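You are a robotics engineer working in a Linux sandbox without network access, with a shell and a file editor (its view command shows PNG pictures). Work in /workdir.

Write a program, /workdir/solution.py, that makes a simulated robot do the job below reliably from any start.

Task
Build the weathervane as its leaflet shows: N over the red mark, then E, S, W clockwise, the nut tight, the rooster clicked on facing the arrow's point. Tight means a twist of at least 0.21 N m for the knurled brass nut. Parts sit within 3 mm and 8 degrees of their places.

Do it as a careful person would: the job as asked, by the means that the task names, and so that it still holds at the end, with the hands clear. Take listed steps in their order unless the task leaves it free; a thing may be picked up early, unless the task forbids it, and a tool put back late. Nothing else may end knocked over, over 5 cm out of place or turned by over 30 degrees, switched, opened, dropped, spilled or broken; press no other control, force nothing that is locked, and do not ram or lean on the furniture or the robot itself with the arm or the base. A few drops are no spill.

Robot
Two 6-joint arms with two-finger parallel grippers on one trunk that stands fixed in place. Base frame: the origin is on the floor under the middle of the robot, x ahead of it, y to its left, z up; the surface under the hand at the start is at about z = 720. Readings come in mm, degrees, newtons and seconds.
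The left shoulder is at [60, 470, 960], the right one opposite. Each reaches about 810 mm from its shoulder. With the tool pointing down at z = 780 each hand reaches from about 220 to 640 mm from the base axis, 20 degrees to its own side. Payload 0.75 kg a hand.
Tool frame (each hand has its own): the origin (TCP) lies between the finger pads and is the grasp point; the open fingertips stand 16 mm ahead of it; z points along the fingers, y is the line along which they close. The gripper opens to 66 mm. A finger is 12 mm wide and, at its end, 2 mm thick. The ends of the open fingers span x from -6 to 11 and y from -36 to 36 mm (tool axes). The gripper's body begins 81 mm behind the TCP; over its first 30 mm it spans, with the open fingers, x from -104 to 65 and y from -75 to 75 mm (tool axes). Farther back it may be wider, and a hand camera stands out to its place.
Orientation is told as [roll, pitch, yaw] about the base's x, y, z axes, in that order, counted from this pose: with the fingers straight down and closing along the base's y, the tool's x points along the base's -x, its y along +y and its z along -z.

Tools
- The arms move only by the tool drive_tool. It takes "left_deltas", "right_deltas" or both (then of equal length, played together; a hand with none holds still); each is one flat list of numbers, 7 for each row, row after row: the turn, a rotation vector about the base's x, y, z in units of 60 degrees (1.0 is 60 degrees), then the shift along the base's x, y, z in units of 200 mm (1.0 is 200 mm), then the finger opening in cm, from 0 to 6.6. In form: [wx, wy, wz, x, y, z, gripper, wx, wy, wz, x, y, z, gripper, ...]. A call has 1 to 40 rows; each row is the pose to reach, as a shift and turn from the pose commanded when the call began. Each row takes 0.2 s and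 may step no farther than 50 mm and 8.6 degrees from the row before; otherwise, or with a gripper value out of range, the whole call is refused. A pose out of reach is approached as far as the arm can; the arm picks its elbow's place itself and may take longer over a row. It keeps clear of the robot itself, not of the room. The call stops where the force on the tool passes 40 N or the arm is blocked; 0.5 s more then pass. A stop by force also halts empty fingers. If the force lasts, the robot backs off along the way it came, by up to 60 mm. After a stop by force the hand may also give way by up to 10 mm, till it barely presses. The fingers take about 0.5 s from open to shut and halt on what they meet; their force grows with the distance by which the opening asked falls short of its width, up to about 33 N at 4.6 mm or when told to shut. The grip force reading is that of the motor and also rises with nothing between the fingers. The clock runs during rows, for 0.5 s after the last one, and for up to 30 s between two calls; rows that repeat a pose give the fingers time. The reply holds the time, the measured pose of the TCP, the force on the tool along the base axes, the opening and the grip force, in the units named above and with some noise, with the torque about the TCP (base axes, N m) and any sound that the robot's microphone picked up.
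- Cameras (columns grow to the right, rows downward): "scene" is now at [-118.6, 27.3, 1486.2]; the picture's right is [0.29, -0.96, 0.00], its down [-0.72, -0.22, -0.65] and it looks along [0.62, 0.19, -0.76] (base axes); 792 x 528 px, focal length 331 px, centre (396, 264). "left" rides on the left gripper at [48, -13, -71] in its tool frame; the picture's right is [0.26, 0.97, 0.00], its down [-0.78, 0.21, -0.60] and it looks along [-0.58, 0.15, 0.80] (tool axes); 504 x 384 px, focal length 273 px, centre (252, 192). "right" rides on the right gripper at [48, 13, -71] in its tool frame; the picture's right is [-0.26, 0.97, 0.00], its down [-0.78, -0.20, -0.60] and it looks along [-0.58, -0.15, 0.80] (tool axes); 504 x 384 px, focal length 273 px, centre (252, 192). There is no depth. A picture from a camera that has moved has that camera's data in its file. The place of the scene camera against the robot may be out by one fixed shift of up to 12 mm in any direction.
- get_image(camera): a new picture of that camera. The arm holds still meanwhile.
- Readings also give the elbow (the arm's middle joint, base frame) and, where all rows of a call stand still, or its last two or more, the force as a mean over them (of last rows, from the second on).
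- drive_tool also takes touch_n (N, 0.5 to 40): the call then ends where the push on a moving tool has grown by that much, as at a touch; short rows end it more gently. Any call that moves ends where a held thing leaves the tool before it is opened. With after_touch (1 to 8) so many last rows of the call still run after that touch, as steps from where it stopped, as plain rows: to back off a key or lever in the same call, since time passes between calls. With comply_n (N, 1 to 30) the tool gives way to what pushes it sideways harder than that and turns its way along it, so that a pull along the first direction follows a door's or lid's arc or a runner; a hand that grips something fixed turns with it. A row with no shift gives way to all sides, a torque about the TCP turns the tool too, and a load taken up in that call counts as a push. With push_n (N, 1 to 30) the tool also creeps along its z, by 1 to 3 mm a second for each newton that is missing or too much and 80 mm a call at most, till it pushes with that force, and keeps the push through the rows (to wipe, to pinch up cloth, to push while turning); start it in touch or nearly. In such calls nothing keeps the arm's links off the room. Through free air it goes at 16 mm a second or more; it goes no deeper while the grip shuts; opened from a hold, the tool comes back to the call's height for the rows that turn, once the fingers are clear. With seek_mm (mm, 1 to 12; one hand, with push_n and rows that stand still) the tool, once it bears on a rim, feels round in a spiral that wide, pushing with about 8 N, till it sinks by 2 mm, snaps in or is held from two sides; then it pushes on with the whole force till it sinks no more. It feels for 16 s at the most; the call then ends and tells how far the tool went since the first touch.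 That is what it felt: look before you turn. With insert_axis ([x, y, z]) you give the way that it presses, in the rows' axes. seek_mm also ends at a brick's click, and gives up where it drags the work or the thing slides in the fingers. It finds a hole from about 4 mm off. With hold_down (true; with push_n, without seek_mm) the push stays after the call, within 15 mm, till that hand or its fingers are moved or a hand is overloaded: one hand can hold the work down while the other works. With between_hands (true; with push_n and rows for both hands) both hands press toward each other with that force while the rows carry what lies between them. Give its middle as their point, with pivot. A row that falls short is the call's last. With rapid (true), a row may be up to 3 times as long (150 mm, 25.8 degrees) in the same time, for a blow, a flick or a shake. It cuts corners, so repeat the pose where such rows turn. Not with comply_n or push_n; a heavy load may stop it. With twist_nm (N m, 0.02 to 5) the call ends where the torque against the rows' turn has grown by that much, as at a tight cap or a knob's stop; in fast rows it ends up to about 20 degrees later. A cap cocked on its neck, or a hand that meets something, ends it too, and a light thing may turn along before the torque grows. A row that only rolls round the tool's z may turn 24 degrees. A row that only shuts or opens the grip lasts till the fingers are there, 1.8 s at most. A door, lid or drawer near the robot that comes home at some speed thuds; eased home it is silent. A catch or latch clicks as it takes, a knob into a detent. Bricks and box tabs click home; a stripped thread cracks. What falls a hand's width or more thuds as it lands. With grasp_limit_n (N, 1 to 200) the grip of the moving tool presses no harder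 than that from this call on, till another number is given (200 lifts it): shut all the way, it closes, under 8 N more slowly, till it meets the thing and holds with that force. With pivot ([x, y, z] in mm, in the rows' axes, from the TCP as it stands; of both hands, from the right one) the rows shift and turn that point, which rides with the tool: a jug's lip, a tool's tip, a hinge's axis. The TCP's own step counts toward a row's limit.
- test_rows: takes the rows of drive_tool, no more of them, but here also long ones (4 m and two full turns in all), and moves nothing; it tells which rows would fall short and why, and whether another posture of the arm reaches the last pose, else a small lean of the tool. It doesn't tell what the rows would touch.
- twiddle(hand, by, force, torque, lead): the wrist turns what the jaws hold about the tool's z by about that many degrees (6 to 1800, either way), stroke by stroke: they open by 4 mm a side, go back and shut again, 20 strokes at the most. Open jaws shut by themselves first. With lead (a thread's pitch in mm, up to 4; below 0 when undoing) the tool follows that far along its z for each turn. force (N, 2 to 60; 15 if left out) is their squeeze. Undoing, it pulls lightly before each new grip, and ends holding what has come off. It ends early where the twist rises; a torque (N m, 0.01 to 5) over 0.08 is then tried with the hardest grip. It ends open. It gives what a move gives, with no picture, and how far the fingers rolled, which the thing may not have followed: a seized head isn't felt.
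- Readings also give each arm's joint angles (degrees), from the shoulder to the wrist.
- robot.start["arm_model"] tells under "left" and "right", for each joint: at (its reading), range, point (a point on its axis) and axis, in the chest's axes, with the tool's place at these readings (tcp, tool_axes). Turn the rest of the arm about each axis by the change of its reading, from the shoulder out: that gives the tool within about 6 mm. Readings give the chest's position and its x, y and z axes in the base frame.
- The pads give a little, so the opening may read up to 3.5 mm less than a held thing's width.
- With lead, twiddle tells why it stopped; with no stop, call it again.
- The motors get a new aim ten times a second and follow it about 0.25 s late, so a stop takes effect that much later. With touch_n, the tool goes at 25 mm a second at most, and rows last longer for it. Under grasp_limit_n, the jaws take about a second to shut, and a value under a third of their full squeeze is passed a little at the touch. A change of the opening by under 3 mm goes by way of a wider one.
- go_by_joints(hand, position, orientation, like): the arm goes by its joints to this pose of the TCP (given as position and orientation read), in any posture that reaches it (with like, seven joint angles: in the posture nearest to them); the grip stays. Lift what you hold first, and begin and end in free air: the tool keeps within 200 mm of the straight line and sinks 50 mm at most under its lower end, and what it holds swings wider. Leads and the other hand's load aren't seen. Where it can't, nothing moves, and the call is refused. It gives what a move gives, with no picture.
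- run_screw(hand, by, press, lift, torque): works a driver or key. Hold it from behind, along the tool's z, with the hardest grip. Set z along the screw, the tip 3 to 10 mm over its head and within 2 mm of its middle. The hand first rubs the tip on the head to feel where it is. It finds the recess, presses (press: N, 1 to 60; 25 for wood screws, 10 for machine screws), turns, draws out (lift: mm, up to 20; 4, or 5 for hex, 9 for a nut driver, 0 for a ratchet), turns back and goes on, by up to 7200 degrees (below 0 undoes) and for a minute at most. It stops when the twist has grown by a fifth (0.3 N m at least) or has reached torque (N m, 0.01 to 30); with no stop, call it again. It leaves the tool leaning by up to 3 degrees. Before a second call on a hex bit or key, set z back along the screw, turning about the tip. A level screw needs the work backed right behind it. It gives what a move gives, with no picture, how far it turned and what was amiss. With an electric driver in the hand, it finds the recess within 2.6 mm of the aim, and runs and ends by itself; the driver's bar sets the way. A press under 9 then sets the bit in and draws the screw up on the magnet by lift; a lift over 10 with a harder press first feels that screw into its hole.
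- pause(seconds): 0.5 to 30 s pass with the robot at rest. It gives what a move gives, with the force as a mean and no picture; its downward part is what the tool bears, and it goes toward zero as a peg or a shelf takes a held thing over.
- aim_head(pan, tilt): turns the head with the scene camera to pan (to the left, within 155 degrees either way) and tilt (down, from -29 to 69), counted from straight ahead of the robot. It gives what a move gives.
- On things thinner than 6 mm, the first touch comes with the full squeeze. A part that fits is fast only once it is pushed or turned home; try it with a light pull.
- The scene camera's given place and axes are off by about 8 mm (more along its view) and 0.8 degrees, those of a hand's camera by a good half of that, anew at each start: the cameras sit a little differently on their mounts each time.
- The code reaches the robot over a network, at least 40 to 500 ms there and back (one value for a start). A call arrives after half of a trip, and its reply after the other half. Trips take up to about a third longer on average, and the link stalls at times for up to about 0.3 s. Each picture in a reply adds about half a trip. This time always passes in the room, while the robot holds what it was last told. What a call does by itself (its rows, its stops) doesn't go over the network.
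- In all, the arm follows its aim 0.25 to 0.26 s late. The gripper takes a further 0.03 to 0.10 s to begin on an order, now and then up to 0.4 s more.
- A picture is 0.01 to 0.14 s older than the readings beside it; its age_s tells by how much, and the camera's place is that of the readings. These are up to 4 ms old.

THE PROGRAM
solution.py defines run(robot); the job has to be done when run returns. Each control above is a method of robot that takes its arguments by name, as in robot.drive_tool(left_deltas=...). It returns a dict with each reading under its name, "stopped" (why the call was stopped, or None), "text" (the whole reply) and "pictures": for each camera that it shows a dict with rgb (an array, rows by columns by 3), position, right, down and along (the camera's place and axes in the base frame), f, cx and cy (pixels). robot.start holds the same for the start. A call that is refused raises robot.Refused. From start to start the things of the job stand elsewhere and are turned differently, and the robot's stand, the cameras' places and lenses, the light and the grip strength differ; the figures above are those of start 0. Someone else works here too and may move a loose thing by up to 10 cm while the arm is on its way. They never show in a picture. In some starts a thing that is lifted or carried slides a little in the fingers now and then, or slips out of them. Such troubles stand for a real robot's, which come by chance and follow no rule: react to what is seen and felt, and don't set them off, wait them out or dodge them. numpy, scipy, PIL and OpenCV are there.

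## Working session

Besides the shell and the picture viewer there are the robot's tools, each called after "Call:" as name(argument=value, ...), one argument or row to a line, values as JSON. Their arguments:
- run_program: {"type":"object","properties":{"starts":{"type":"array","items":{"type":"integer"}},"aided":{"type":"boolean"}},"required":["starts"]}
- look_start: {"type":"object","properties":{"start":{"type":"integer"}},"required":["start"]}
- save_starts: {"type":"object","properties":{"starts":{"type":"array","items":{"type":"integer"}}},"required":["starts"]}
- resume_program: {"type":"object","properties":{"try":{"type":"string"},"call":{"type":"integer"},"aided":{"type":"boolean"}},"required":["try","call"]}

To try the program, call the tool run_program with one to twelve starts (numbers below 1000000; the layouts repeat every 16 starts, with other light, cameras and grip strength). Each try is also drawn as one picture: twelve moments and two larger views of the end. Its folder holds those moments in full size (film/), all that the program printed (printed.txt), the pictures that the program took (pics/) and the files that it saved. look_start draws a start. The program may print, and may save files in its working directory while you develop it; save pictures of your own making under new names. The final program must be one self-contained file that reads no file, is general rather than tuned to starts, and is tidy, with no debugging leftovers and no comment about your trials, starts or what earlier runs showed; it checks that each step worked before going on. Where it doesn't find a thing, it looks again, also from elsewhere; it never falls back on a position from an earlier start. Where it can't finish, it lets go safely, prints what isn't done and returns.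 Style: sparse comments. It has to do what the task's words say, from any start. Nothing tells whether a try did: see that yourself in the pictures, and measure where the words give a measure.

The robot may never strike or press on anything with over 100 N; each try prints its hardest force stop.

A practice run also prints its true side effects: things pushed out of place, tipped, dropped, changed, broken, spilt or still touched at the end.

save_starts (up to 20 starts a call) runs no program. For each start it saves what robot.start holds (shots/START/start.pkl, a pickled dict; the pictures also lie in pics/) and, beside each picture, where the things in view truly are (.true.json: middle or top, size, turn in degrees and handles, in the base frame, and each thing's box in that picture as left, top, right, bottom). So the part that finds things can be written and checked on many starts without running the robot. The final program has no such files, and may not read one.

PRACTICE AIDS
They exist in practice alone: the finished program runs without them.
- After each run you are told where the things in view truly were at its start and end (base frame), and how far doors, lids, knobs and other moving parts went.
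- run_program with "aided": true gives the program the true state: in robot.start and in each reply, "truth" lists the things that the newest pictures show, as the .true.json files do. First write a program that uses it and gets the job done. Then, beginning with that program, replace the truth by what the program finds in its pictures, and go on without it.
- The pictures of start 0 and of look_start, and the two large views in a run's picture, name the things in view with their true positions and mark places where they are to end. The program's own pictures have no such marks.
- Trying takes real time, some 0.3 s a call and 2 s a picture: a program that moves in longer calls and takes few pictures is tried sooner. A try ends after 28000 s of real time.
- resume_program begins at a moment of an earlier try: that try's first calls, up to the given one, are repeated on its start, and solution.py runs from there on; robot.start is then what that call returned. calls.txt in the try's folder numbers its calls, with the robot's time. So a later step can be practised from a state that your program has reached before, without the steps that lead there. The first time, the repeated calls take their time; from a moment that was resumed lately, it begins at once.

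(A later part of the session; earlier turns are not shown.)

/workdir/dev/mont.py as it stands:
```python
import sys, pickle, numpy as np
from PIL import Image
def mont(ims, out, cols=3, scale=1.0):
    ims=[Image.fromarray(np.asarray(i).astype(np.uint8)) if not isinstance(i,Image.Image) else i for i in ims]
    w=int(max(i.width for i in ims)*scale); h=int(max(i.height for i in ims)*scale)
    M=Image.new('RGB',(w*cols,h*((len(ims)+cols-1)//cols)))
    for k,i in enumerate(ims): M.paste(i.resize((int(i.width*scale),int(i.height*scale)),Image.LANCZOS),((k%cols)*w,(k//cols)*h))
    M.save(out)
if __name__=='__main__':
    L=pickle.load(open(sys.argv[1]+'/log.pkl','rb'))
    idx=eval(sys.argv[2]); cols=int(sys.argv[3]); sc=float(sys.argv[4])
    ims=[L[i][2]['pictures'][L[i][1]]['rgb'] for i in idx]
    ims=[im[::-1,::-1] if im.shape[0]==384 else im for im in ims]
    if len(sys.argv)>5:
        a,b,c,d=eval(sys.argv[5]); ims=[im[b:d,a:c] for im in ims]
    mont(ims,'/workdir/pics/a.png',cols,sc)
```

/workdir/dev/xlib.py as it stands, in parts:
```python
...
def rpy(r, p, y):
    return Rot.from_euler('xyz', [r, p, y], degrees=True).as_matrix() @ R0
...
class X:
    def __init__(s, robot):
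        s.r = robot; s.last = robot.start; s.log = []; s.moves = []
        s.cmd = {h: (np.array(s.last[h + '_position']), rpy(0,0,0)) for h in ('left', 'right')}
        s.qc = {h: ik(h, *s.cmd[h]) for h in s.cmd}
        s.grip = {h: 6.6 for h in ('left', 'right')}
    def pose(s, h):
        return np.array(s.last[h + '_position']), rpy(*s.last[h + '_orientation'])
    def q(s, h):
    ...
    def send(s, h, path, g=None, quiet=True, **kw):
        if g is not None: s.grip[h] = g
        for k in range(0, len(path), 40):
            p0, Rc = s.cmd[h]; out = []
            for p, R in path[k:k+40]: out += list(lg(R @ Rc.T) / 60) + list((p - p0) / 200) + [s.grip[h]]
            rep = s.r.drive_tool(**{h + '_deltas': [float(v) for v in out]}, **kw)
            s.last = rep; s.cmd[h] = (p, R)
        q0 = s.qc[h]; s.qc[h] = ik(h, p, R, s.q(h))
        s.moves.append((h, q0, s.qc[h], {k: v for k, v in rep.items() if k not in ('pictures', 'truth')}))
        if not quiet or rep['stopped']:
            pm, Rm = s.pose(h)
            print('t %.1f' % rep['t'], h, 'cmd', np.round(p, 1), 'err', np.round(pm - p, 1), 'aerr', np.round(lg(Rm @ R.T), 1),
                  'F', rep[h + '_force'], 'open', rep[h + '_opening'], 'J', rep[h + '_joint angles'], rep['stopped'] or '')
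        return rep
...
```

View /workdir/pics/a.png

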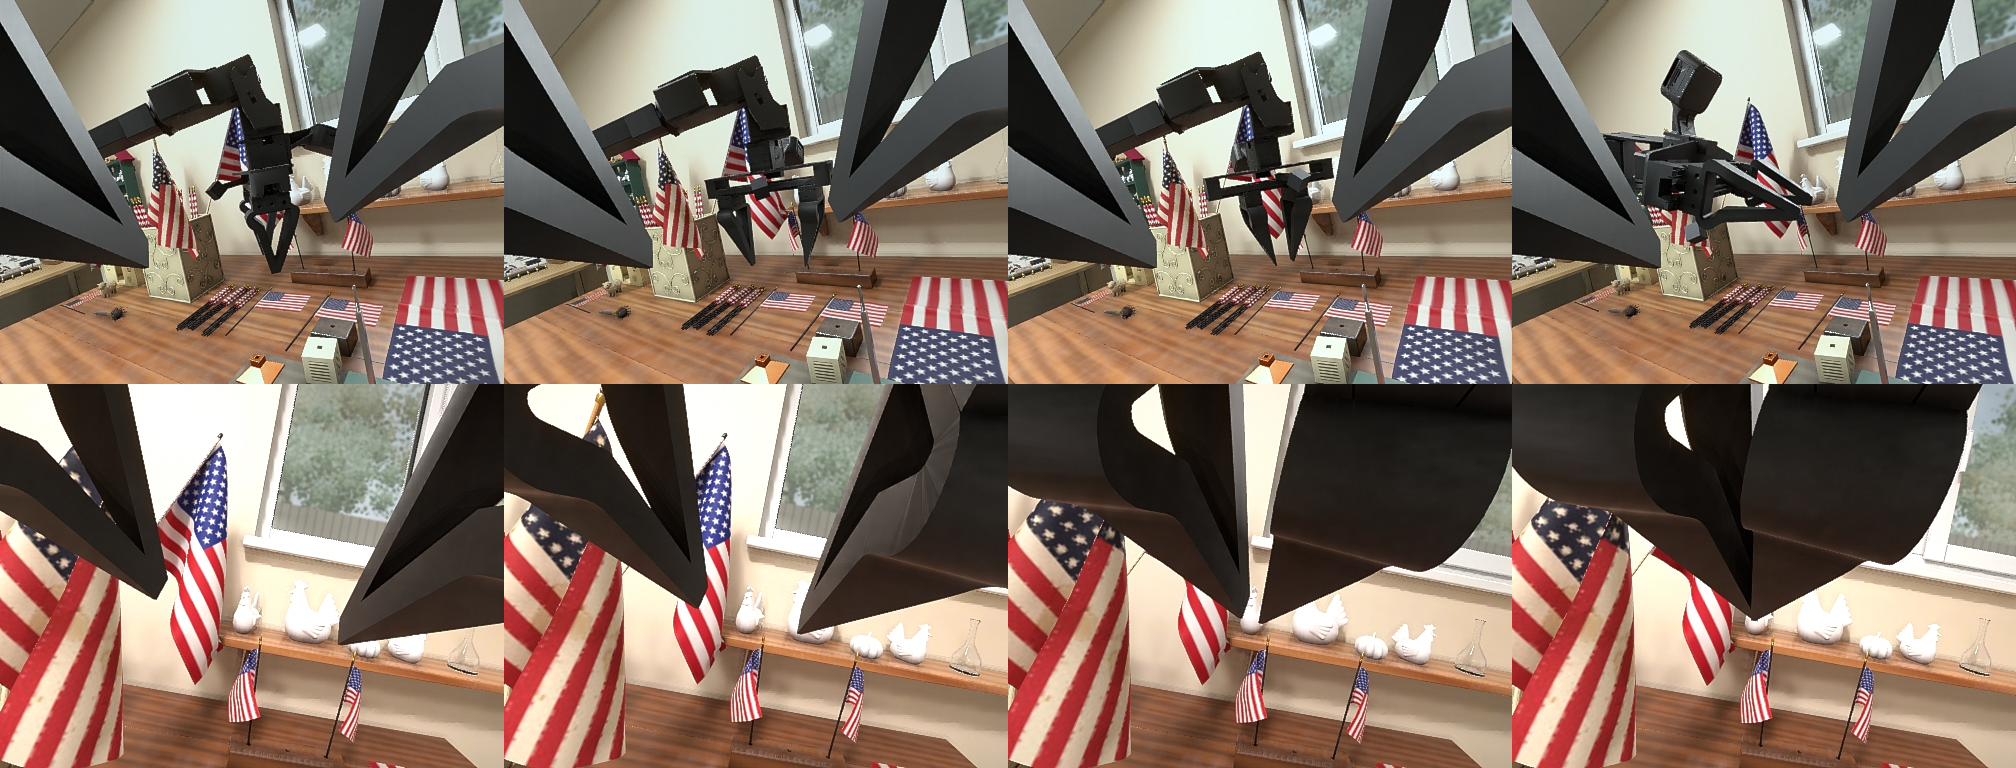

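```bash
cd /workdir/dev
cat > p0_head.py <<'EOF'
import cv2
import numpy as np
from scipy.spatial.transform import Rotation

DEG = np.pi / 180
UP = np.array([0.0, 0.0, 1.0])


def unit(v):
    v = np.asarray(v, float)
    return v / (np.linalg.norm(v, axis=-1, keepdims=True) + 1e-12)


def wrap(angle, period=360.0):
    return (angle + period / 2) % period - period / 2


def rot(v):
    return cv2.Rodrigues(np.asarray(v, float))[0]


def rotvec(R):
    return Rotation.from_matrix(R[:3, :3]).as_rotvec()


def frame(p=(0, 0, 0), R=None):
    T = np.eye(4)
    T[:3, 3] = p
    if R is not None:
        T[:3, :3] = R
    return T


def shift(x, y, z):
    return frame((x, y, z))


def rx(a):
    return frame(R=rot((a * DEG, 0, 0)))


def ry(a):
    return frame(R=rot((0, a * DEG, 0)))


def rz(a):
    return frame(R=rot((0, 0, a * DEG)))


def inv(T):
    return frame(-T[:3, :3].T @ T[:3, 3], T[:3, :3].T)


def apply(T, points):
    return np.asarray(points, float) @ T[:3, :3].T + T[:3, 3]


def twist(d):
    return frame(d[:3], rot(d[3:]))


def untwist(T):
    return np.r_[T[:3, 3], rotvec(T)]


def adjoint(T):
    """Carries a small motion (shift, turn) from the frame T into its parent."""
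    R, A = T[:3, :3], np.zeros((6, 6))
    A[:3, :3] = A[3:, 3:] = R
    A[:3, 3:] = np.cross(T[:3, 3], R.T).T
    return A


def heading(T):
    return np.degrees(np.arctan2(T[1, 0] - T[0, 1], T[0, 0] + T[1, 1]))


def lean(T):
    return np.degrees(np.arccos(np.clip(T[2, 2], -1, 1)))


def spread(xy, z, tilt, yaw):
    return np.diag(np.array([xy, xy, z, tilt * DEG, tilt * DEG, yaw * DEG]) ** 2)
EOF
cat > p1_geom.py <<'EOF'


# ---------------------------------------------------------------- shapes

def ring(radius, z, n=24):
    a = (np.arange(n) + 0.5) * 2 * np.pi / n
    return np.c_[radius * np.cos(a), radius * np.sin(a), np.full(n, float(z))]


def rect(wx, wy, z, x=0.0, y=0.0):
    return np.array([[x + i * wx / 2, y + j * wy / 2, z] for i, j in ((1, 1), (-1, 1), (-1, -1), (1, -1))])


def box(wx, wy, z0, z1, x=0.0, y=0.0):
    return np.array([rect(wx, wy, z0, x, y), rect(wx, wy, z1, x, y)])


def lathe(*profile, n=24):
    return np.array([ring(r, z, n) for r, z in profile])


def plate(outline, thickness):
    return np.array([[(x, y, z) for x, z in outline] for y in (-thickness / 2, thickness / 2)], float)


def stroke(a, b, width, thickness):
    a, b = np.array(a, float), np.array(b, float)
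    side = unit(b - a)[::-1] * (-width / 2, width / 2)
    return plate([a - side, b - side, b + side, a + side], thickness)


def oval(x, z, wx, wz, n=20):
    return ring(0.5, 0, n)[:, :2] * (wx, wz) + (x, z)


def facets(rings):
    """Face planes and edges of the convex solid that is spanned by a stack of rings."""
    k, n = rings.shape[:2]
    after = np.roll(rings, -1, 1)
    side = np.cross(after[1:] - rings[:-1], rings[1:] - after[:-1]).reshape(-1, 3)
    caps = np.cross(rings[[0, -1]], after[[0, -1]]).sum(1)
    normals = unit(np.r_[caps[:1], side, caps[1:]])
    middles = np.r_[[rings[0].mean(0)], (rings[:-1] + after[1:]).reshape(-1, 3) / 2, [rings[-1].mean(0)]]
    normals *= np.sign(((middles - rings.mean((0, 1))) * normals).sum(1))[:, None]
    face = np.r_[np.zeros(n, int), 1 + np.arange(len(side)), np.full(n, len(side) + 1)].reshape(k + 1, n)
    starts = np.r_[rings.reshape(-1, 3), rings[:-1].reshape(-1, 3)]
    ends = np.r_[after.reshape(-1, 3), rings[1:].reshape(-1, 3)]
    one = np.r_[face[:-1].ravel(), face[1:-1].ravel()]
    two = np.r_[face[1:].ravel(), np.roll(face[1:-1], 1, 1).ravel()]
    return np.c_[normals, (normals * middles).sum(1)], np.stack([starts, ends, normals[one], normals[two]], 1)


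class Shape:
    """Convex solids plus outlines drawn on them, with points sampled along all edges."""

    def __init__(self, solids, marks=(), step=1.5):
        self.solids = [np.asarray(s, float) for s in solids]
        parts = [facets(s) for s in self.solids]
        self.planes = [p for p, _ in parts]
        self.middles = np.array([s.mean((0, 1)) for s in self.solids])
        self.radii = np.array([np.linalg.norm(s - m, axis=2).max() for s, m in zip(self.solids, self.middles)])
        self.corners = np.concatenate([s.reshape(-1, 3) for s in self.solids])
        groups = [e for _, e in parts]
        for line, normal in marks:
            normals = np.tile(normal, (len(line), 1))
            groups.append(np.stack([line, np.roll(line, -1, 0), normals, normals], 1))
        self.edges = np.concatenate(groups)
        a, b, n1, n2 = self.edges.transpose(1, 0, 2)
        length = np.linalg.norm(b - a, axis=1)
        count = np.maximum(1, np.round(length / step)).astype(int)
        edge = np.repeat(np.arange(len(a)), count)
        part = np.concatenate([(np.arange(c) + 0.5) / c for c in count])
        points, n1, n2 = a[edge] + part[:, None] * (b - a)[edge], n1[edge], n2[edge]
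        bend = (n1 * n2).sum(1)[:, None]
        drawn = np.repeat(np.arange(len(groups)), [len(g) for g in groups])[edge] >= len(parts)
        under1 = self.contains(points + 0.3 * unit(n1 * bend - n2) + 0.1 * n1)
        under2 = self.contains(points + 0.3 * unit(n2 * bend - n1) + 0.1 * n2)
        meets = self.contains(points + 0.15 * (n1 + n2))
        keep = (drawn | ~(under1 | under2) | (meets & ~(under1 & under2))) & (length[edge] > 0.2)
        self.edge, self.part = edge[keep], part[keep]
        self.points, self.n1, self.n2 = points[keep], n1[keep], n2[keep]
        self.along = ((b - a) / count[:, None])[self.edge]
        self.sharp = (drawn | (bend[:, 0] < 0.8))[keep]

    def contains(self, points, margin=0.0):
        inside = np.zeros(len(points), bool)
        for planes, middle, radius in zip(self.planes, self.middles, self.radii):
            near = np.flatnonzero(((points - middle) ** 2).sum(1) < (radius + margin) ** 2)
            inside[near] |= (points[near] @ planes[:, :3].T - planes[:, 3] < margin).all(1)
        return inside

    def hides(self, eye, points, margin):
        """Which of the points lie behind a solid (grown by margin) as seen from the eye."""
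        ray = points - eye
        far = np.linalg.norm(ray, axis=1)
        ray = ray / far[:, None]
        offset = self.middles - eye
        ahead = ray @ offset.T
        near = (offset ** 2).sum(1) - ahead ** 2 < (self.radii + max(margin, 0)) ** 2
        hidden = np.zeros(len(points), bool)
        for k in np.flatnonzero(near.any(0)):
            i = np.flatnonzero(near[:, k] & ~hidden)
            planes = self.planes[k]
            rate = ray[i] @ planes[:, :3].T
            t = (planes[:, 3] + margin - planes[:, :3] @ eye) / np.where(np.abs(rate) < 1e-9, 1e-9, rate)
            enter = np.where(rate <= -1e-9, t, 0).max(1, initial=0)
            leave = np.where(rate > -1e-9, t, np.inf).min(1)
            hidden[i] = enter < np.minimum(leave, far[i] - max(margin, 0))
        return hidden

    def outline(self, eye):
        """Indices of the edge points that show from the eye, and which of them are contour."""
        view = eye - self.points
        front1, front2 = (view * self.n1).sum(1) > 0, (view * self.n2).sum(1) > 0
        i = np.flatnonzero((front1 != front2) | (front1 & self.sharp))
        i = i[~self.hides(eye, self.points[i], -0.12)]
        return i, (front1 != front2)[i]
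EOF
cat > p3_vision.py <<'EOF'


# ---------------------------------------------------------------- edge fitting

BINS = 8


class View:
    """One picture with the gradient maps that the fitting needs."""

    def __init__(self, picture):
        self.rgb = np.ascontiguousarray(picture["rgb"])
        self.f = float(picture["f"])
        self.centre = np.array([picture["cx"], picture["cy"]]) - 0.5
        self.size = np.array(self.rgb.shape[1::-1])
        u, _, vt = np.linalg.svd(np.c_[picture["right"], picture["down"], picture["along"]])
        self.told = frame(picture["position"], u @ vt)
        self.smooth = cv2.GaussianBlur(self.rgb.astype(np.float32), (0, 0), 0.7)
        gain = 140 / (cv2.GaussianBlur(self.smooth.mean(2), (0, 0), 2.5)[..., None] + 40)
        self.gx = cv2.Scharr(self.smooth, -1, 1, 0) * gain / 32
        self.gy = cv2.Scharr(self.smooth, -1, 0, 1) * gain / 32
        self.maps = {}

    def project(self, points):
        return points[..., :2] / np.maximum(points[..., 2:], 1.0) * self.f + self.centre

    def rays(self, pixels):
        flat = (np.asarray(pixels, float) - self.centre) / self.f
        return np.concatenate([flat, np.ones_like(flat[..., :1])], -1)

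    def holds(self, pixels, border=3):
        return ((pixels > border) & (pixels < self.size - 1 - border)).all(-1)

    def sample(self, image, pixels):
        pixels = pixels.astype(np.float32)
        return cv2.remap(image, pixels[..., 0], pixels[..., 1], cv2.INTER_LINEAR, borderMode=cv2.BORDER_REPLICATE)

    def response(self, reach):
        """For each edge direction, how clearly such an edge runs within reach of each pixel."""
        if reach not in self.maps:
            xx, yy, xy = ((a * b).sum(2) for a, b in ((self.gx, self.gx), (self.gy, self.gy), (self.gx, self.gy)))
            total = xx + yy + 60
            disc = cv2.getStructuringElement(cv2.MORPH_ELLIPSE, (2 * reach - 1, 2 * reach - 1))
            maps = []
            for a in np.arange(BINS) * 2 * np.pi / BINS:
                agree = np.maximum(0, ((xx - yy) * float(np.cos(a)) + xy * float(2 * np.sin(a))) / total) ** 2
                maps.append(cv2.GaussianBlur(cv2.dilate(agree, disc), (0, 0), 0.5 * reach + 0.2))
            maps = np.array(maps)
            self.maps[reach] = maps - 0.5 * np.roll(maps, BINS // 2, 0)
        return self.maps[reach]

    def crossings(self, pixels, normals, reach, keep=3):
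        """The clearest edges along each normal: their offsets and their weights."""
        steps = np.arange(-reach - 1, reach + 1.1, 0.5)
        tangents = normals[:, ::-1] * (-1, 1)
        line = pixels[:, None] + steps[:, None] * normals[:, None]
        gx, gy = (sum(self.sample(g, line + k * tangents[:, None]) for k in (-1.2, 0, 1.2)) / 3
                  for g in (self.gx, self.gy))
        nx, ny = normals.T[:, :, None, None]
        power = ((gx * nx + gy * ny) ** 2).sum(2) - 2 * ((gy * nx - gx * ny) ** 2).sum(2)
        s = np.sqrt(np.maximum(power, 0)).astype(np.float32)
        rival = cv2.dilate(s, np.ones((1, 13), np.uint8))[:, 1:-1]
        before, here, after = s[:, :-2], s[:, 1:-1], s[:, 2:]
        weight = (here > before) * (here >= after) * here ** 2 / (here ** 2 + 20) * np.sqrt(here / (rival + 1e-6))
        offset = steps[1:-1] + 0.25 * (before - after) / np.minimum(before - 2 * here + after, -1e-6)
        best = np.argsort(-weight, 1)[:, :keep]
        weight = np.take_along_axis(weight, best, 1)
        return np.where(weight > 0, np.take_along_axis(offset, best, 1), 0), weight


class Trace:
    """The edge points of a shape that show in a view; pose and covers are in the camera's frame."""

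    def __init__(self, view, shape, pose, covers=(), most=400):
        self.view = view
        i, contour = shape.outline(inv(pose)[:3, 3])
        points = apply(pose, shape.points[i])
        length = np.linalg.norm(view.project(apply(pose, shape.points[i] + shape.along[i])) - view.project(points), axis=1)
        weight = np.minimum(length, 12) * np.where(contour, 1.0, 0.6)
        shows = (points[:, 2] > 25) & view.holds(view.project(points))
        for other, where, margin in covers:
            if shows.any():
                back = inv(where)
                shows[shows] = ~other.hides(back[:3, 3], apply(back, points[shows]), margin)
        self.length = weight[shows].sum()
        self.share = self.length / (weight.sum() + 1e-9)
        i, weight = i[shows], weight[shows]
        if len(i) > most:
            picks = np.searchsorted(np.cumsum(weight), (np.arange(most) + 0.5) * self.length / most)
            picks, weight = np.unique(picks, return_counts=True)
            i = i[picks]
        self.index, self.points, self.along = i, shape.points[i], shape.along[i]
        self.weight = weight / (weight.sum() + 1e-9)

    def at(self, pose):
        """Pixels, edge normals, and the pixels' rates under a small motion in the shape's frame."""
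        points = apply(pose, self.points)
        pixels = self.view.project(points)
        normals = unit(self.view.project(apply(pose, self.points + 0.1 * self.along)) - pixels)[:, ::-1] * (1, -1)
        depth = np.maximum(points[:, 2], 1.0)[:, None, None]
        rate = (pose[:2, :3] - points[:, :2, None] / depth * pose[2, :3]) * self.view.f / depth
        return pixels, normals, np.concatenate([rate, np.cross(self.points[:, None], rate)], 2)

    def agreement(self, pixels, normals, reach, every=1):
        maps = self.view.response(reach)
        bins = np.round(np.arctan2(normals[::every, 1], normals[::every, 0]) / np.pi * BINS).astype(int) % BINS
        at = np.clip(np.round(pixels).astype(int), 0, self.view.size - 1)
        return maps[bins, at[..., 1], at[..., 0]] @ self.weight[::every] / self.weight[::every].sum()


class Fit:
    """A measured pose, the information in it, and the share of the edges that were found."""

    def __init__(self, pose, information, score, merit, trace):
        self.pose, self.information, self.score, self.merit, self.trace = pose, information, score, merit, trace


def polish(trace, prior, root, z, reaches):
    """Pulls the edge points onto the picture's edges; the pose is prior @ twist(root @ z)."""
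    trust = trace.weight * np.clip(trace.length / 12, 3, 60) / 0.5 ** 2
    for reach, widths in reaches:
        pixels, normals, rate = trace.at(prior @ twist(root @ z))
        J = np.einsum("ni,nij->nj", normals, rate)
        A = J @ root
        offsets, weights = trace.view.crossings(pixels, normals, reach)
        step = np.zeros(6)
        for width in widths:
            like = weights * np.exp(-0.5 * ((offsets - (A @ step)[:, None]) / width) ** 2)
            belief = like / (like.sum(1, keepdims=True) + 0.15) * trust[:, None] / max(1, width) ** 2
            step = np.linalg.solve(A.T * belief.sum(1) @ A + np.eye(6), A.T @ (belief * offsets).sum(1) - z)
        z = z + step
    score = (weights * np.exp(-0.5 * (offsets - (A @ step)[:, None]) ** 2)).max(1) @ trace.weight
    merit = score * np.clip(trace.length / 5, 10, 80) - 0.5 * z @ z
    return z, Fit(prior @ twist(root @ z), J.T * belief.sum(1) @ J, score, merit, trace)


def measure(view, shape, prior, covariance, covers=()):
    """The pose near the prior at which the shape's edges fit the view best, or None if it doesn't show."""
    trace = Trace(view, shape, prior, covers, 240)
    if trace.length < 25:
        return None
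    values, vectors = np.linalg.eigh(covariance)
    root = vectors * np.sqrt(np.maximum(values, 1e-12))
    pixels, normals, rate = trace.at(prior)
    flow = rate @ root
    doubt = np.sqrt((flow ** 2).sum((1, 2)) @ trace.weight)
    starts = np.zeros((1, 6))
    if doubt > 1.5:
        rng = np.random.default_rng(0)
        cloud = rng.normal(size=(int(np.clip(25 * doubt ** 2, 400, 4000)), 6)) * 1.3
        metric = np.einsum("n,nij,nik->jk", trace.weight, flow, flow)
        for reach in (4, 4, 2, 2, 1) if doubt > 5 else (2, 2, 1):
            moved = pixels[::2] + np.tensordot(cloud, flow[::2], (1, 2))
            value = 60 * trace.agreement(moved, normals, reach, 2) - 0.5 * (cloud ** 2).sum(1)
            leaders = []
            for _ in range(16):
                leaders.append(cloud[value.argmax()])
                apart = cloud - leaders[-1]
                value[((apart @ metric) * apart).sum(1) < (reach + 0.5) ** 2] = -1e9
            jitter = np.linalg.cholesky(np.linalg.inv(metric / (0.55 * reach) ** 2 + 4 * np.eye(6)))
            cloud = np.r_[leaders, np.repeat(leaders, 40, 0) + rng.normal(size=(640, 6)) @ jitter.T]
        starts = np.r_[starts, leaders[:4]]
    z, _ = max((polish(trace, prior, root, z, [(4, (2, 1.4, 1)), (2, (1, 0.8))]) for z in starts),
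               key=lambda found: found[1].merit)
    trace = Trace(view, shape, prior @ twist(root @ z), covers)
    if trace.length < 25:
        return None
    return polish(trace, prior, root, z, [(3, (1.2, 1, 0.8)), (2, (0.8, 0.7, 0.7))])[1]
EOF
cat > dl.py <<'EOF'
import glob,os,pickle,sys
_D=os.path.dirname(os.path.abspath(__file__))
for _f in sorted(glob.glob(_D+'/p[0-9]*_*.py')): exec(compile(open(_f).read(),_f,'exec'))
from mont import mont
np.set_printoptions(precision=2,suppress=True,linewidth=170)
def draw(view,items,scale=3,crop=None,flip=True,gamma=1.0):
    im=cv2.resize((255*(view.rgb/255.)**gamma).astype(np.uint8),None,fx=scale,fy=scale,interpolation=cv2.INTER_CUBIC)
    for it in items:
        shape,pose=it[:2]; cov=it[2] if len(it)>2 else (); col=it[3] if len(it)>3 else (0,255,0)
        t=Trace(view,shape,pose,cov,5000)
        if not len(t.points): continue
        for p in (view.project(apply(pose,t.points))+.5)*scale-.5: cv2.circle(im,(int(p[0]*16),int(p[1]*16)),10,col,-1,cv2.LINE_AA,4)
    if flip: im=im[::-1,::-1]
    if crop: im=im[crop[1]*scale:crop[3]*scale,crop[0]*scale:crop[2]*scale]
    return np.ascontiguousarray(im)
def rectify(view,pose,o,ex,ey,xr,yr,s=6,gamma=0.8,gridstep=10):
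    xs=np.arange(xr[0],xr[1],1/s); ys=np.arange(yr[1],yr[0],-1/s)
    P=np.array(o,float)+xs[None,:,None]*np.array(ex,float)+ys[:,None,None]*np.array(ey,float)
    px=view.project(apply(pose,P)).astype(np.float32)
    im=cv2.remap((255*(view.rgb/255.)**gamma).astype(np.uint8),px[...,0],px[...,1],cv2.INTER_CUBIC); ov=im.copy()
    for x in range(int(np.ceil(xr[0]/gridstep))*gridstep,int(xr[1]),gridstep):
        c=int(round((x-xr[0])*s)); cv2.line(ov,(c,0),(c,9999),(0,255,255)); cv2.putText(im,str(x),(c+2,12),0,.42,(255,255,255)); cv2.putText(ov,str(x),(c+2,12),0,.42,(255,255,255))
    for y in range(int(np.ceil(yr[0]/gridstep))*gridstep,int(yr[1]),gridstep):
        c=int(round((yr[1]-y)*s)); cv2.line(ov,(0,c),(9999,c),(0,255,255)); cv2.putText(im,str(y),(2,c-2),0,.42,(255,255,255)); cv2.putText(ov,str(y),(2,c-2),0,.42,(255,255,255))
    return cv2.addWeighted(im,.65,ov,.35,0)
NAMES={'weathervane base':'base','louvred cupola':'cupola','copper roof':'roof','large copper ball':'large','compass cross':'cross','small copper ball':'small','north letter':'N','east letter':'E','south letter':'S','west letter':'W','vane arrow':'arrow','knurled brass nut':'nut','painted rooster':'rooster','grey parts board':'board'}
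def truth_poses(things):
    return {NAMES[t['name']]:shift(*t['centre'][:2],t['foot_top_z'][0])@rz(t['yaw']) for t in things if t['name'] in NAMES and t['tilt']<2}
def start_truth(s):
    import json
    return truth_poses(json.load(open(f'/workdir/shots/{s%16}/pics/000_scene.true.json'))['things'])
EOF
cat > a2.py <<'EOF'
from dl import *
L=pickle.load(open('../runs/008_start1/log.pkl','rb'))
# finger vertices by triangulation over openings: show zoomed silhouettes
ims=[]
for i in (27,29,30,31):
    v=View(L[i][2]['pictures']['left']); im=(255*(v.rgb/255.)**0.5).astype(np.uint8)
    im=cv2.resize(im,None,fx=2,fy=2,interpolation=cv2.INTER_CUBIC)[200:]
    for x in range(0,504,50): cv2.line(im,(2*x,0),(2*x,8),(0,255,0)); cv2.putText(im,str(x),(2*x+2,20),0,.45,(0,160,0))
    for y in range(100,384,50): cv2.line(im,(0,2*y-200),(8,2*y-200),(0,255,0)); cv2.putText(im,str(y),(10,2*y-200),0,.45,(0,160,0))
    ims.append(im)
mont(ims,'../pics/a.png',2)
for i in (0,27):
  c=L[i][1]; M=pickle.load(open('../runs/008_start1/moves.pkl','rb'))
S=pickle.load(open('../shots/1/start.pkl','rb'))
from xlib import rpy
for h in ('left','right'):
  X=[]
  for s in range(16):
    S=pickle.load(open(f'../shots/{s}/start.pkl','rb'))
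    T=inv(frame(S[h+'_position'],rpy(*S[h+'_orientation'])))@View(S['pictures'][h]).told; X.append(untwist(T))
  X=np.array(X); print(h,np.round(X.mean(0),4).tolist(),X.std(0)*[1,1,1,57,57,57]); print(np.round(twist(X.mean(0)),4).tolist())
EOF
python3 a2.py
```

```text
left [48.1299, -12.6883, -70.6072, -0.5435, -0.4183, 1.2645] [0.45 0.4  0.37 0.06 0.05 0.04]
[[0.2558, -0.776, -0.5766, 48.1299], [0.9667, 0.2053, 0.1526, -12.6883], [-0.0, -0.5964, 0.8027, -70.6072], [0.0, 0.0, 0.0, 1.0]]
right [47.9564, 12.5962, -71.0386, -0.4478, -0.5824, 1.7593] [0.75 0.84 0.14 0.08 0.08 0.05]
[[-0.2561, -0.7759, -0.5766, 47.9564], [0.9667, -0.2054, -0.153, 12.5962], [0.0002, -0.5965, 0.8026, -71.0386], [0.0, 0.0, 0.0, 1.0]]
```

View /workdir/pics/a.png

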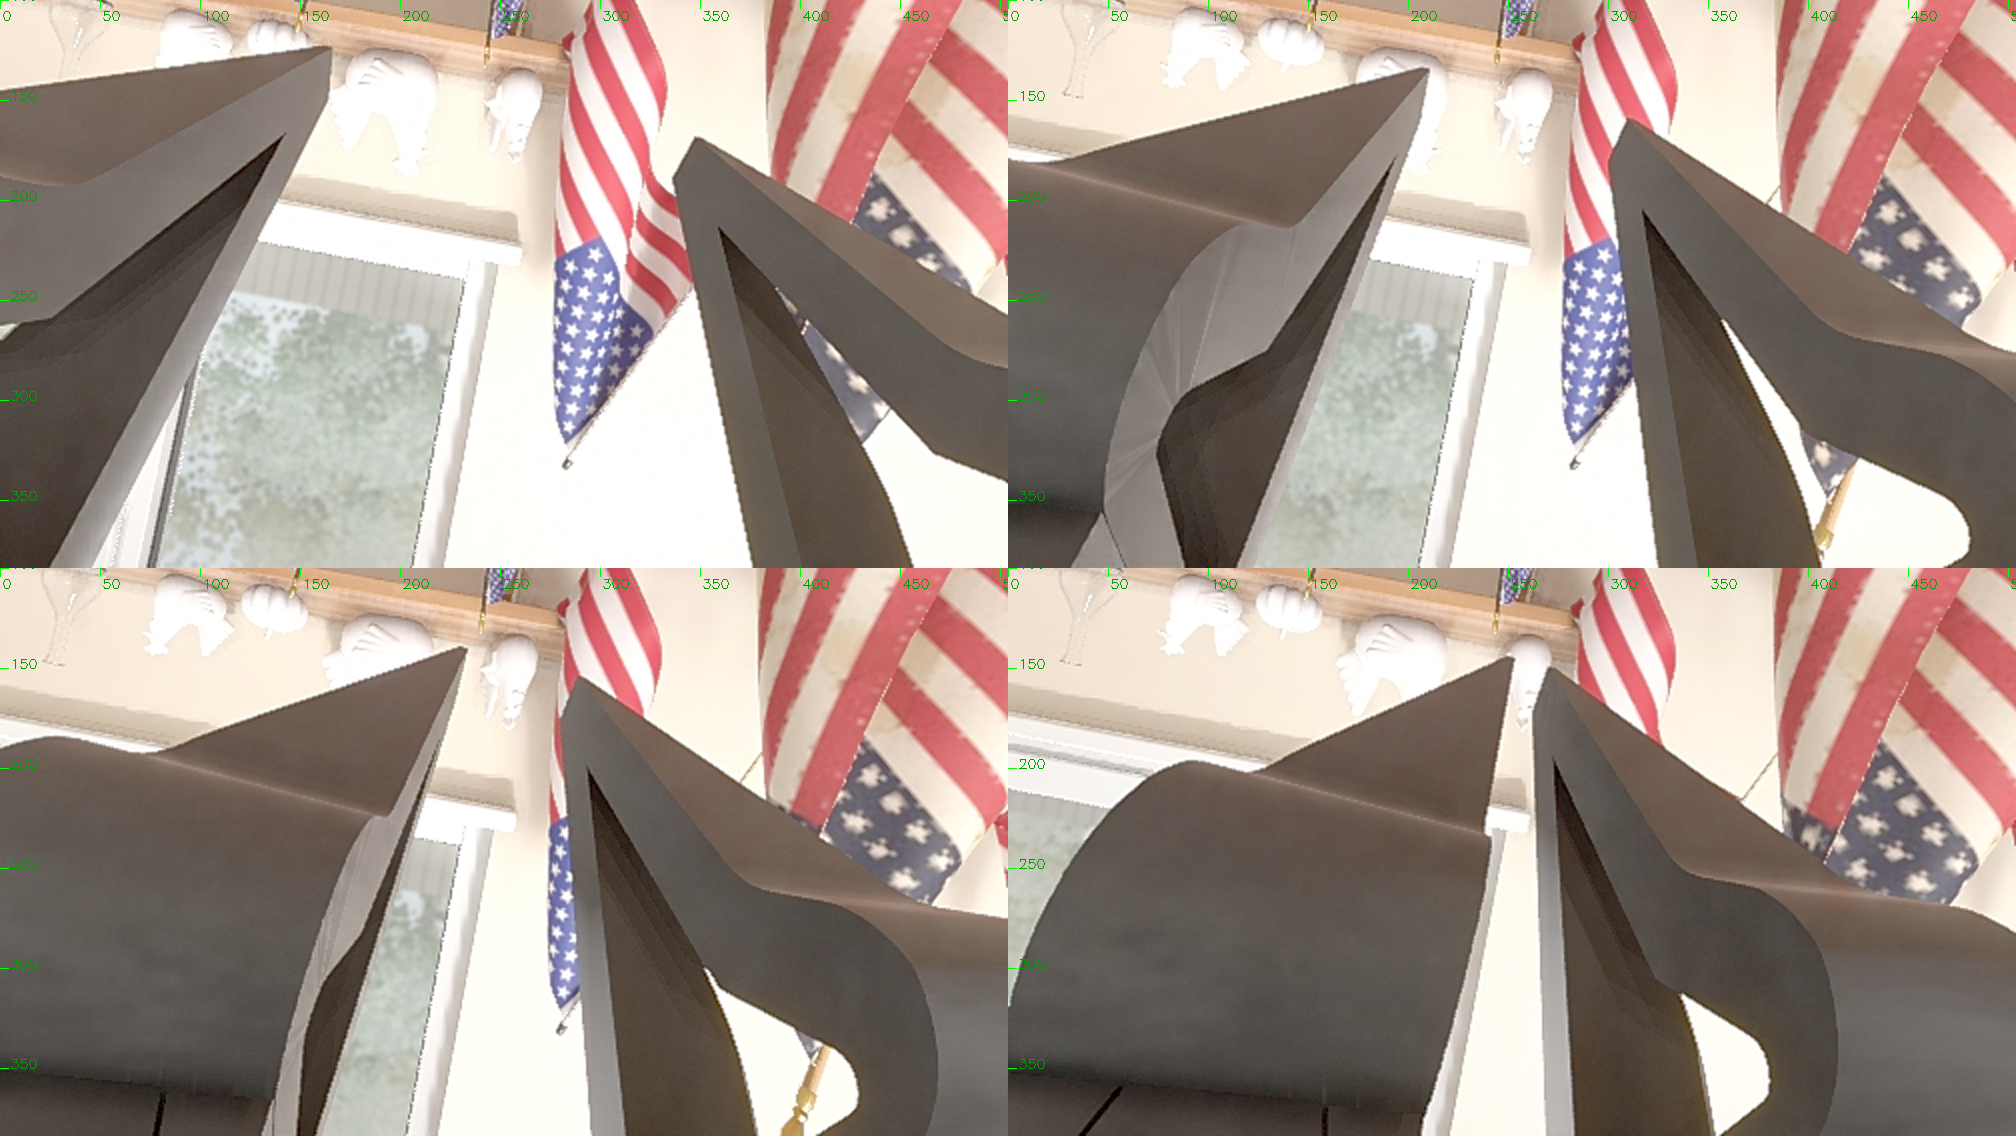

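```bash
cd /workdir/dev; cat > a2.py <<'EOF'
from dl import *
Rc=np.array([[0.256,-0.776,-0.5766],[0.9667,0.2053,0.1528],[0,-0.5964,0.8027]]); pc=np.array([48.05,-12.65,-70.8])
def ray(u,v): return Rc@np.array([(u-252)/272.7,(v-192)/272.7,1])
def tri(obs):
    A=np.zeros((3,3));b=np.zeros(3)
    for s,o,u,v in obs:
        d=unit(ray(u,v)); e=pc-[0,s*o/2,0]; M=np.eye(3)-np.outer(d,d); A+=M; b+=M@e
    return np.linalg.solve(A,b)
for n,o in dict(nearA=[(-1,65.9,165,123),(-1,36,210,134),(-1,20.2,233,139),(-1,6.1,252.5,144)],nearB=[(1,65.9,348.5,168.5),(1,36,310.5,159),(1,20.2,289,154.5),(1,6.1,271,150)],
  farB=[(1,65.9,337,188.5),(1,36,300.5,178.5),(1,20.2,280,173.5),(1,6.1,262.5,169)],apexB=[(1,65.9,359,213),(1,36,317,204),(1,20.2,293.5,198.5),(1,6.1,272.5,194)],apexA=[(-1,65.9,143,166),(-1,36,194,177)]).items(): print(n,tri(o))
def onplane(s,o,u,v,y):
    d=ray(u,v); e=pc-[0,s*o/2,0]; return e+d*(y-e[1])/d[1]
y0=tri([(1,65.9,359,213),(1,6.1,272.5,194)])[1]
for p in [(376,384),(475,275),(490,282),(467,327),(400,384),(411,255)]: print('B66',p,onplane(1,65.9,*p,y0))
for p in [(375,257.5),(400,265),(440,275),(465,310),(468,350),(460,384),(352,298),(410,333),(429,360),(312,384),(296,384)]: print('B20',p,onplane(1,20.2,*p,y0))
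d=ray(77,193); e=pc+[0,10.1,0]; k=tri([(-1,36,144,213),(-1,20.2,193.5,224),(-1,6.1,241,233)]); print(k, e+d*(k[0]-e[0])/d[0])
print(tri([(-1,36,28,181),(-1,20.2,77,193),(-1,6.1,122,202)]), tri([(-1,20.2,27,184),(-1,6.1,93,196)]))
EOF
python3 a2.py
```

```text
nearA [ 6.5   1.65 15.01]
nearB [ 6.03  2.19 14.84]
farB [-2.06  1.32 13.75]
apexB [-0.02  3.63 -2.78]
apexA [-0.26  0.09 -2.18]
B66 (376, 384) [-19.26   3.68 -45.2 ]
B66 (475, 275) [ 18.49   3.68 -40.37]
B66 (490, 282) [ 19.84   3.68 -42.75]
B66 (467, 327) [ 11.26   3.68 -46.2 ]
B66 (400, 384) [-10.94   3.68 -47.85]
B66 (411, 255) [  8.92   3.68 -27.91]
B20 (375, 257.5) [ 21.24   3.68 -43.49]
B20 (400, 265) [ 24.76   3.68 -47.6 ]
B20 (440, 275) [ 28.98   3.68 -52.18]
B20 (465, 310) [ 29.16   3.68 -56.36]
B20 (468, 350) [ 27.08   3.68 -59.16]
B20 (460, 384) [ 24.36   3.68 -61.02]
B20 (352, 298) [ 12.75   3.68 -45.1 ]
B20 (410, 333) [ 21.29   3.68 -54.85]
B20 (429, 360) [ 22.16   3.68 -58.11]
B20 (312, 384) [ -7.21   3.68 -50.97]
B20 (296, 384) [-15.     3.68 -48.49]
[ 17.89  -3.53 -40.1 ] [ 17.89 -21.48 -38.33]
[ 14.1  -23.75 -34.09] [ 24.49 -22.62 -45.49]
```

```bash
cd /workdir/dev; cat > ba.py <<'EOF'
from dl import *
def bundle(cams, camprior, bodies, bodyprior, obs, build, D, free, iters=6, widths=(2,1.5,1,1,.8,.8), covers=None, dsig=2.0, quiet=False):
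    """cams: key->pose, bodies: key->(shapename,pose); obs: list (view,camkey,bodykey,extra pose or None)."""
    ck=list(cams); bk=list(bodies); n=6*len(ck)+6*len(bk)+len(free); D0=dict(D)
    ci={k:6*i for i,k in enumerate(ck)}; bi={k:6*(len(ck)+i) for i,k in enumerate(bk)}; o=n-len(free)
    for it in range(iters):
        S=build(D); dE={k:{} for k in S}
        for j,f in enumerate(free):
            S2=build({**D,f:D[f]+0.01},True)
            for k in S2:
                d=(S2[k][:,:2]-S[k].edges[:,:2])/0.01
                if np.abs(d).max()>0: dE[k][j]=d
        H=np.zeros((n,n)); g=np.zeros(n); sc={}
        for ob in obs:
            view,c,b,X=ob[:4]; name,T=bodies[b]; T=T if X is None else T@X
            pose=inv(cams[c])@T
            t=Trace(view,S[name],pose,covers(ob,S) if covers else (),600)
            if t.length<30: continue
            px,nr,rate=t.at(pose); J=np.einsum('ni,nij->nj',nr,rate)
            w_=widths[min(it,len(widths)-1)]
            off,w=view.crossings(px,nr,int(np.ceil(2*w_)))
            like=w*np.exp(-.5*(off/w_)**2); bel=like/(like.sum(1,keepdims=True)+.15)*(t.weight*t.length/12/.25)[:,None]
            sc.setdefault(name,[]).append(like.max(1)@t.weight)
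            e=S[name].edge[t.index]; pt=S[name].part[t.index][:,None]
            cols=list(range(ci[c],ci[c]+6))+list(range(bi[b],bi[b]+6))+[o+j for j in dE[name]]
            A=np.column_stack([-J@adjoint(inv(pose)),J if X is None else J@adjoint(inv(X))]+[(J[:,:3]*(d[e,0]*(1-pt)+d[e,1]*pt)).sum(1) for d in dE[name].values()])
            H[np.ix_(cols,cols)]+=A.T*bel.sum(1)@A; g[cols]+=A.T@(bel*off).sum(1)
        for keys,idx,cur,pri in ((ck,ci,cams,camprior),(bk,bi,{k:v[1] for k,v in bodies.items()},bodyprior)):
            for k in keys:
                T0,C=pri[k]; W=np.linalg.inv(C); s=slice(idx[k],idx[k]+6); H[s,s]+=W; g[s]-=W@untwist(inv(T0)@cur[k])
        for j,f in enumerate(free): H[o+j,o+j]+=1/dsig**2; g[o+j]-=(D[f]-D0[f])/dsig**2
        C=np.linalg.inv(H); x=C@g*1.3
        for k in ck: cams[k]=cams[k]@twist(x[ci[k]:ci[k]+6])
        for k in bk: bodies[k]=(bodies[k][0],bodies[k][1]@twist(x[bi[k]:bi[k]+6]))
        for j,f in enumerate(free): D[f]+=x[o+j]
    if not quiet:
        print({k:round(float(np.mean(v)),2) for k,v in sc.items()})
        print(', '.join('%s=%.2f(%.2f)'%(f,D[f],C[o+j,o+j]**.5) for j,f in enumerate(free)))
def mk(defs,edges_only):
    if not edges_only: return {k:Shape(*v) for k,v in defs.items()}
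    out={}
    for k,v in defs.items():
        G=[facets(np.asarray(s,float))[1] for s in v[0]]
        for line,nr in (v[1] if len(v)>1 else ()):
            N=np.tile(nr,(len(line),1)); G.append(np.stack([line,np.roll(line,-1,0),N,N],1))
        out[k]=np.concatenate(G)
    return out
MOUNT0={}
for h,s in (('left',-1),('right',1)):
    u,_,vt=np.linalg.svd(np.array([[-s*0.256,-0.776,-0.5766],[0.9667,-s*0.2053,-s*0.1528],[0,-0.5964,0.8027]])); MOUNT0[h]=frame((48.05,s*12.65,-70.8),u@vt)
EOF
cat > a3.py <<'EOF'
from ba import *
D=dict(xn=4.3,xf=-4.3,t0=1.2,kn=17.5,kf=-19,kt=19.5,ax=-2,az=-1.5,wn=10,wf=-11,yo=0)
def build(D,eo=False):
    out={}
    for s in (-1,1):
        R=lambda a,b,t,z:[(a,s*D['yo'],z),(b,s*D['yo'],z),(b,s*t,z),(a,s*t,z)]
        win=np.array([(D['ax'],s*D['yo'],D['az']),(D['wn'],s*D['yo'],-38),(D['wf'],s*D['yo'],-38)])
        out[s]=([[R(D['xn'],D['xf'],D['t0'],16),R(D['kn'],D['kf'],D['kt'],-38)]],[(win,(0,-s,0))],1.0)
    return mk(out,eo)
cams={};cp={};obs=[]
for st in range(16):
    S=pickle.load(open(f'../shots/{st}/start.pkl','rb'))
    for h in ('left','right'):
        v=View(S['pictures'][h]); cams[st,h]=MOUNT0[h]; cp[st,h]=(MOUNT0[h],spread(3,3,.4,.4))
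        for s in (-1,1): obs.append((v,(st,h),s,shift(0,s*33,0)))
L=pickle.load(open('../runs/008_start1/log.pkl','rb'))
for i,o in zip(range(27,32),(66,56,36,20,6)):
    v=View(L[i][2]['pictures']['left'])
    for s in (-1,1): obs.append((v,(1,'left'),s,shift(0,s*o/2,0)))
S=build(D)
both=Shape([S[s].solids[0]+[0,s*33,0] for s in (-1,1)],[],1.0)
for v,c,s,X in obs[:64:2]:
    A=adjoint(MOUNT0[c[1]]); f=measure(v,both,inv(MOUNT0[c[1]]),A@spread(3,3,.4,.4)@A.T); cams[c]=inv(f.pose)
bodies={s:(s,np.eye(4)) for s in (-1,1)}; bp={s:(np.eye(4),spread(.001,.001,.001,.001)) for s in (-1,1)}
bundle(cams,cp,bodies,bp,obs,build,D,list(D),iters=14,widths=(4,4,3,3,2,2,1.5,1.5,1,1,.8))
for h in ('left','right'):
    X=np.array([np.r_[cams[st,h][:3,3]-MOUNT0[h][:3,3],rotvec(cams[st,h]@inv(MOUNT0[h]))/DEG] for st in range(16)]); print(X.mean(0),X.std(0),np.abs(X).max(0))
S=build(D)
mont([draw(obs[i][0],[(S[o[2]],inv(cams[o[1]])@o[3]) for o in obs[i:i+2]],2,flip=False,gamma=.5,crop=(0,80,504,384)) for i in (8,26,68,72)],'../pics/a.png',2,0.8)
EOF
python3 a3.py
```

```text
{-1: 0.37, 1: 0.43}
xn=6.76(0.44), xf=-4.01(0.44), t0=0.75(0.07), kn=19.78(0.43), kf=-13.96(0.44), kt=18.40(0.04), ax=1.96(0.44), az=-2.71(0.09), wn=11.58(0.43), wf=-5.27(0.44), yo=-0.33(0.02)
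[-1.7   0.96  0.1   0.61 -0.3  -0.03] [2.54 2.34 2.35 0.71 0.41 0.62] [7.11 4.75 6.03 1.74 0.86 1.23]
[-1.28 -1.34  0.81 -0.86  0.03 -0.18] [2.22 2.6  2.34 0.76 0.47 0.51] [6.2  5.5  7.55 1.89 0.99 1.08]
```

View /workdir/pics/a.png

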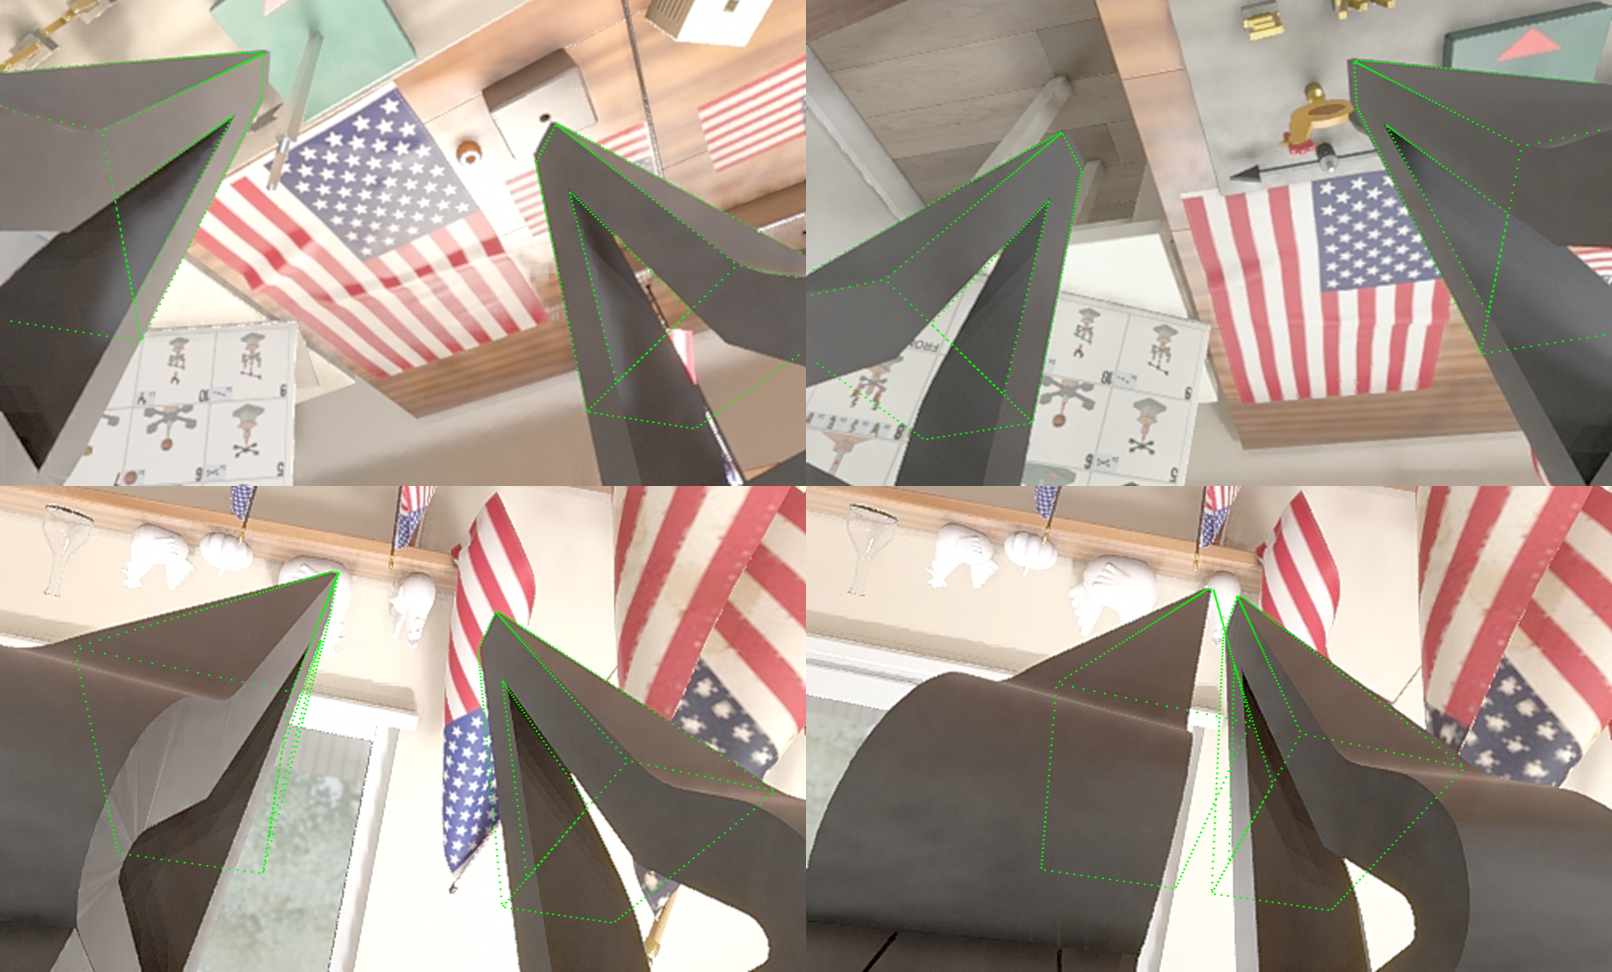

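```bash
cd /workdir/dev; python3 - <<'EOF'
s=open('a3.py').read()
s=s.replace("D=dict(xn=4.3,xf=-4.3,t0=1.2,kn=17.5,kf=-19,kt=19.5,ax=-2,az=-1.5,wn=10,wf=-11,yo=0)","D=dict(xn=4.3,xf=-4.3,t0=1.2,kn=17.5,kf=-17.5,kt=21,ax=0,az=-1.5,wn=9,wf=-9,yo=0,yk=3)")
s=s.replace("R=lambda a,b,t,z:[(a,s*D['yo'],z),(b,s*D['yo'],z),(b,s*t,z),(a,s*t,z)]","Y=lambda z:s*(D['yo']+(D['yk']-D['yo'])*(16-z)/54)\n        R=lambda a,b,t,z:[(a,Y(z),z),(b,Y(z),z),(b,s*t,z),(a,s*t,z)]")
s=s.replace("win=np.array([(D['ax'],s*D['yo'],D['az']),(D['wn'],s*D['yo'],-38),(D['wf'],s*D['yo'],-38)])","win=np.array([(D['ax'],Y(D['az']),D['az']),(D['wn'],Y(-38),-38),(D['wf'],Y(-38),-38)])")
s=s.replace("bundle(cams,cp,bodies,bp,obs,build,D,list(D),iters=14,widths=(4,4,3,3,2,2,1.5,1.5,1,1,.8))","""k=(1,'left'); c1={k:frame((-2,-1.8,1.3))@MOUNT0['left']}
bundle(c1,cp,bodies,bp,obs[64:],build,D,list(D),iters=25,widths=(6,6,6,5,5,5,4,4,3,3,2,2,1.5,1.5,1,1,.8)); print(untwist(c1[k]@inv(MOUNT0['left']))*[1,1,1,57,57,57])
S=build(D); both=Shape([S[s].solids[0]+[0,s*33,0] for s in (-1,1)],[],1.0)
for v,c,s,X in obs[:64:2]:
    A=adjoint(MOUNT0[c[1]]); f=measure(v,both,inv(MOUNT0[c[1]]),A@spread(3,3,.4,.4)@A.T); cams[c]=inv(f.pose)
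cams[k]=c1[k]
bundle(cams,cp,bodies,bp,obs+obs[64:]*2,build,D,list(D),iters=10,widths=(2,2,1.5,1.5,1,1,.8))""")
open('a3.py','w').write(s)
EOF
python3 a3.py
```

```text
{-1: 0.53, 1: 0.58}
xn=5.14(0.74), xf=-4.95(0.74), t0=1.77(0.13), kn=19.28(0.74), kf=-20.27(0.74), kt=25.48(0.06), ax=-0.07(0.74), az=-2.37(0.24), wn=9.40(0.74), wf=-10.35(0.74), yo=0.22(0.04), yk=5.37(0.03)
[ 0.48 -2.11 -0.43  0.33 -3.07  0.08]
{-1: 0.54, 1: 0.57}
xn=6.25(0.44), xf=-3.77(0.44), t0=1.71(0.05), kn=17.85(0.43), kf=-21.82(0.44), kt=25.62(0.03), ax=0.28(0.44), az=-2.16(0.07), wn=8.15(0.43), wf=-11.84(0.44), yo=0.21(0.01), yk=5.40(0.02)
[-0.6   0.36 -1.06  0.23 -0.9   0.01] [2.93 2.54 2.98 0.26 0.19 0.22] [6.91 5.68 5.39 0.7  1.26 0.5 ]
[ 1.    0.07 -2.14  0.05 -0.67  0.  ] [2.26 2.79 2.84 0.44 0.29 0.46] [6.19 3.89 7.08 1.15 1.16 1.49]
```

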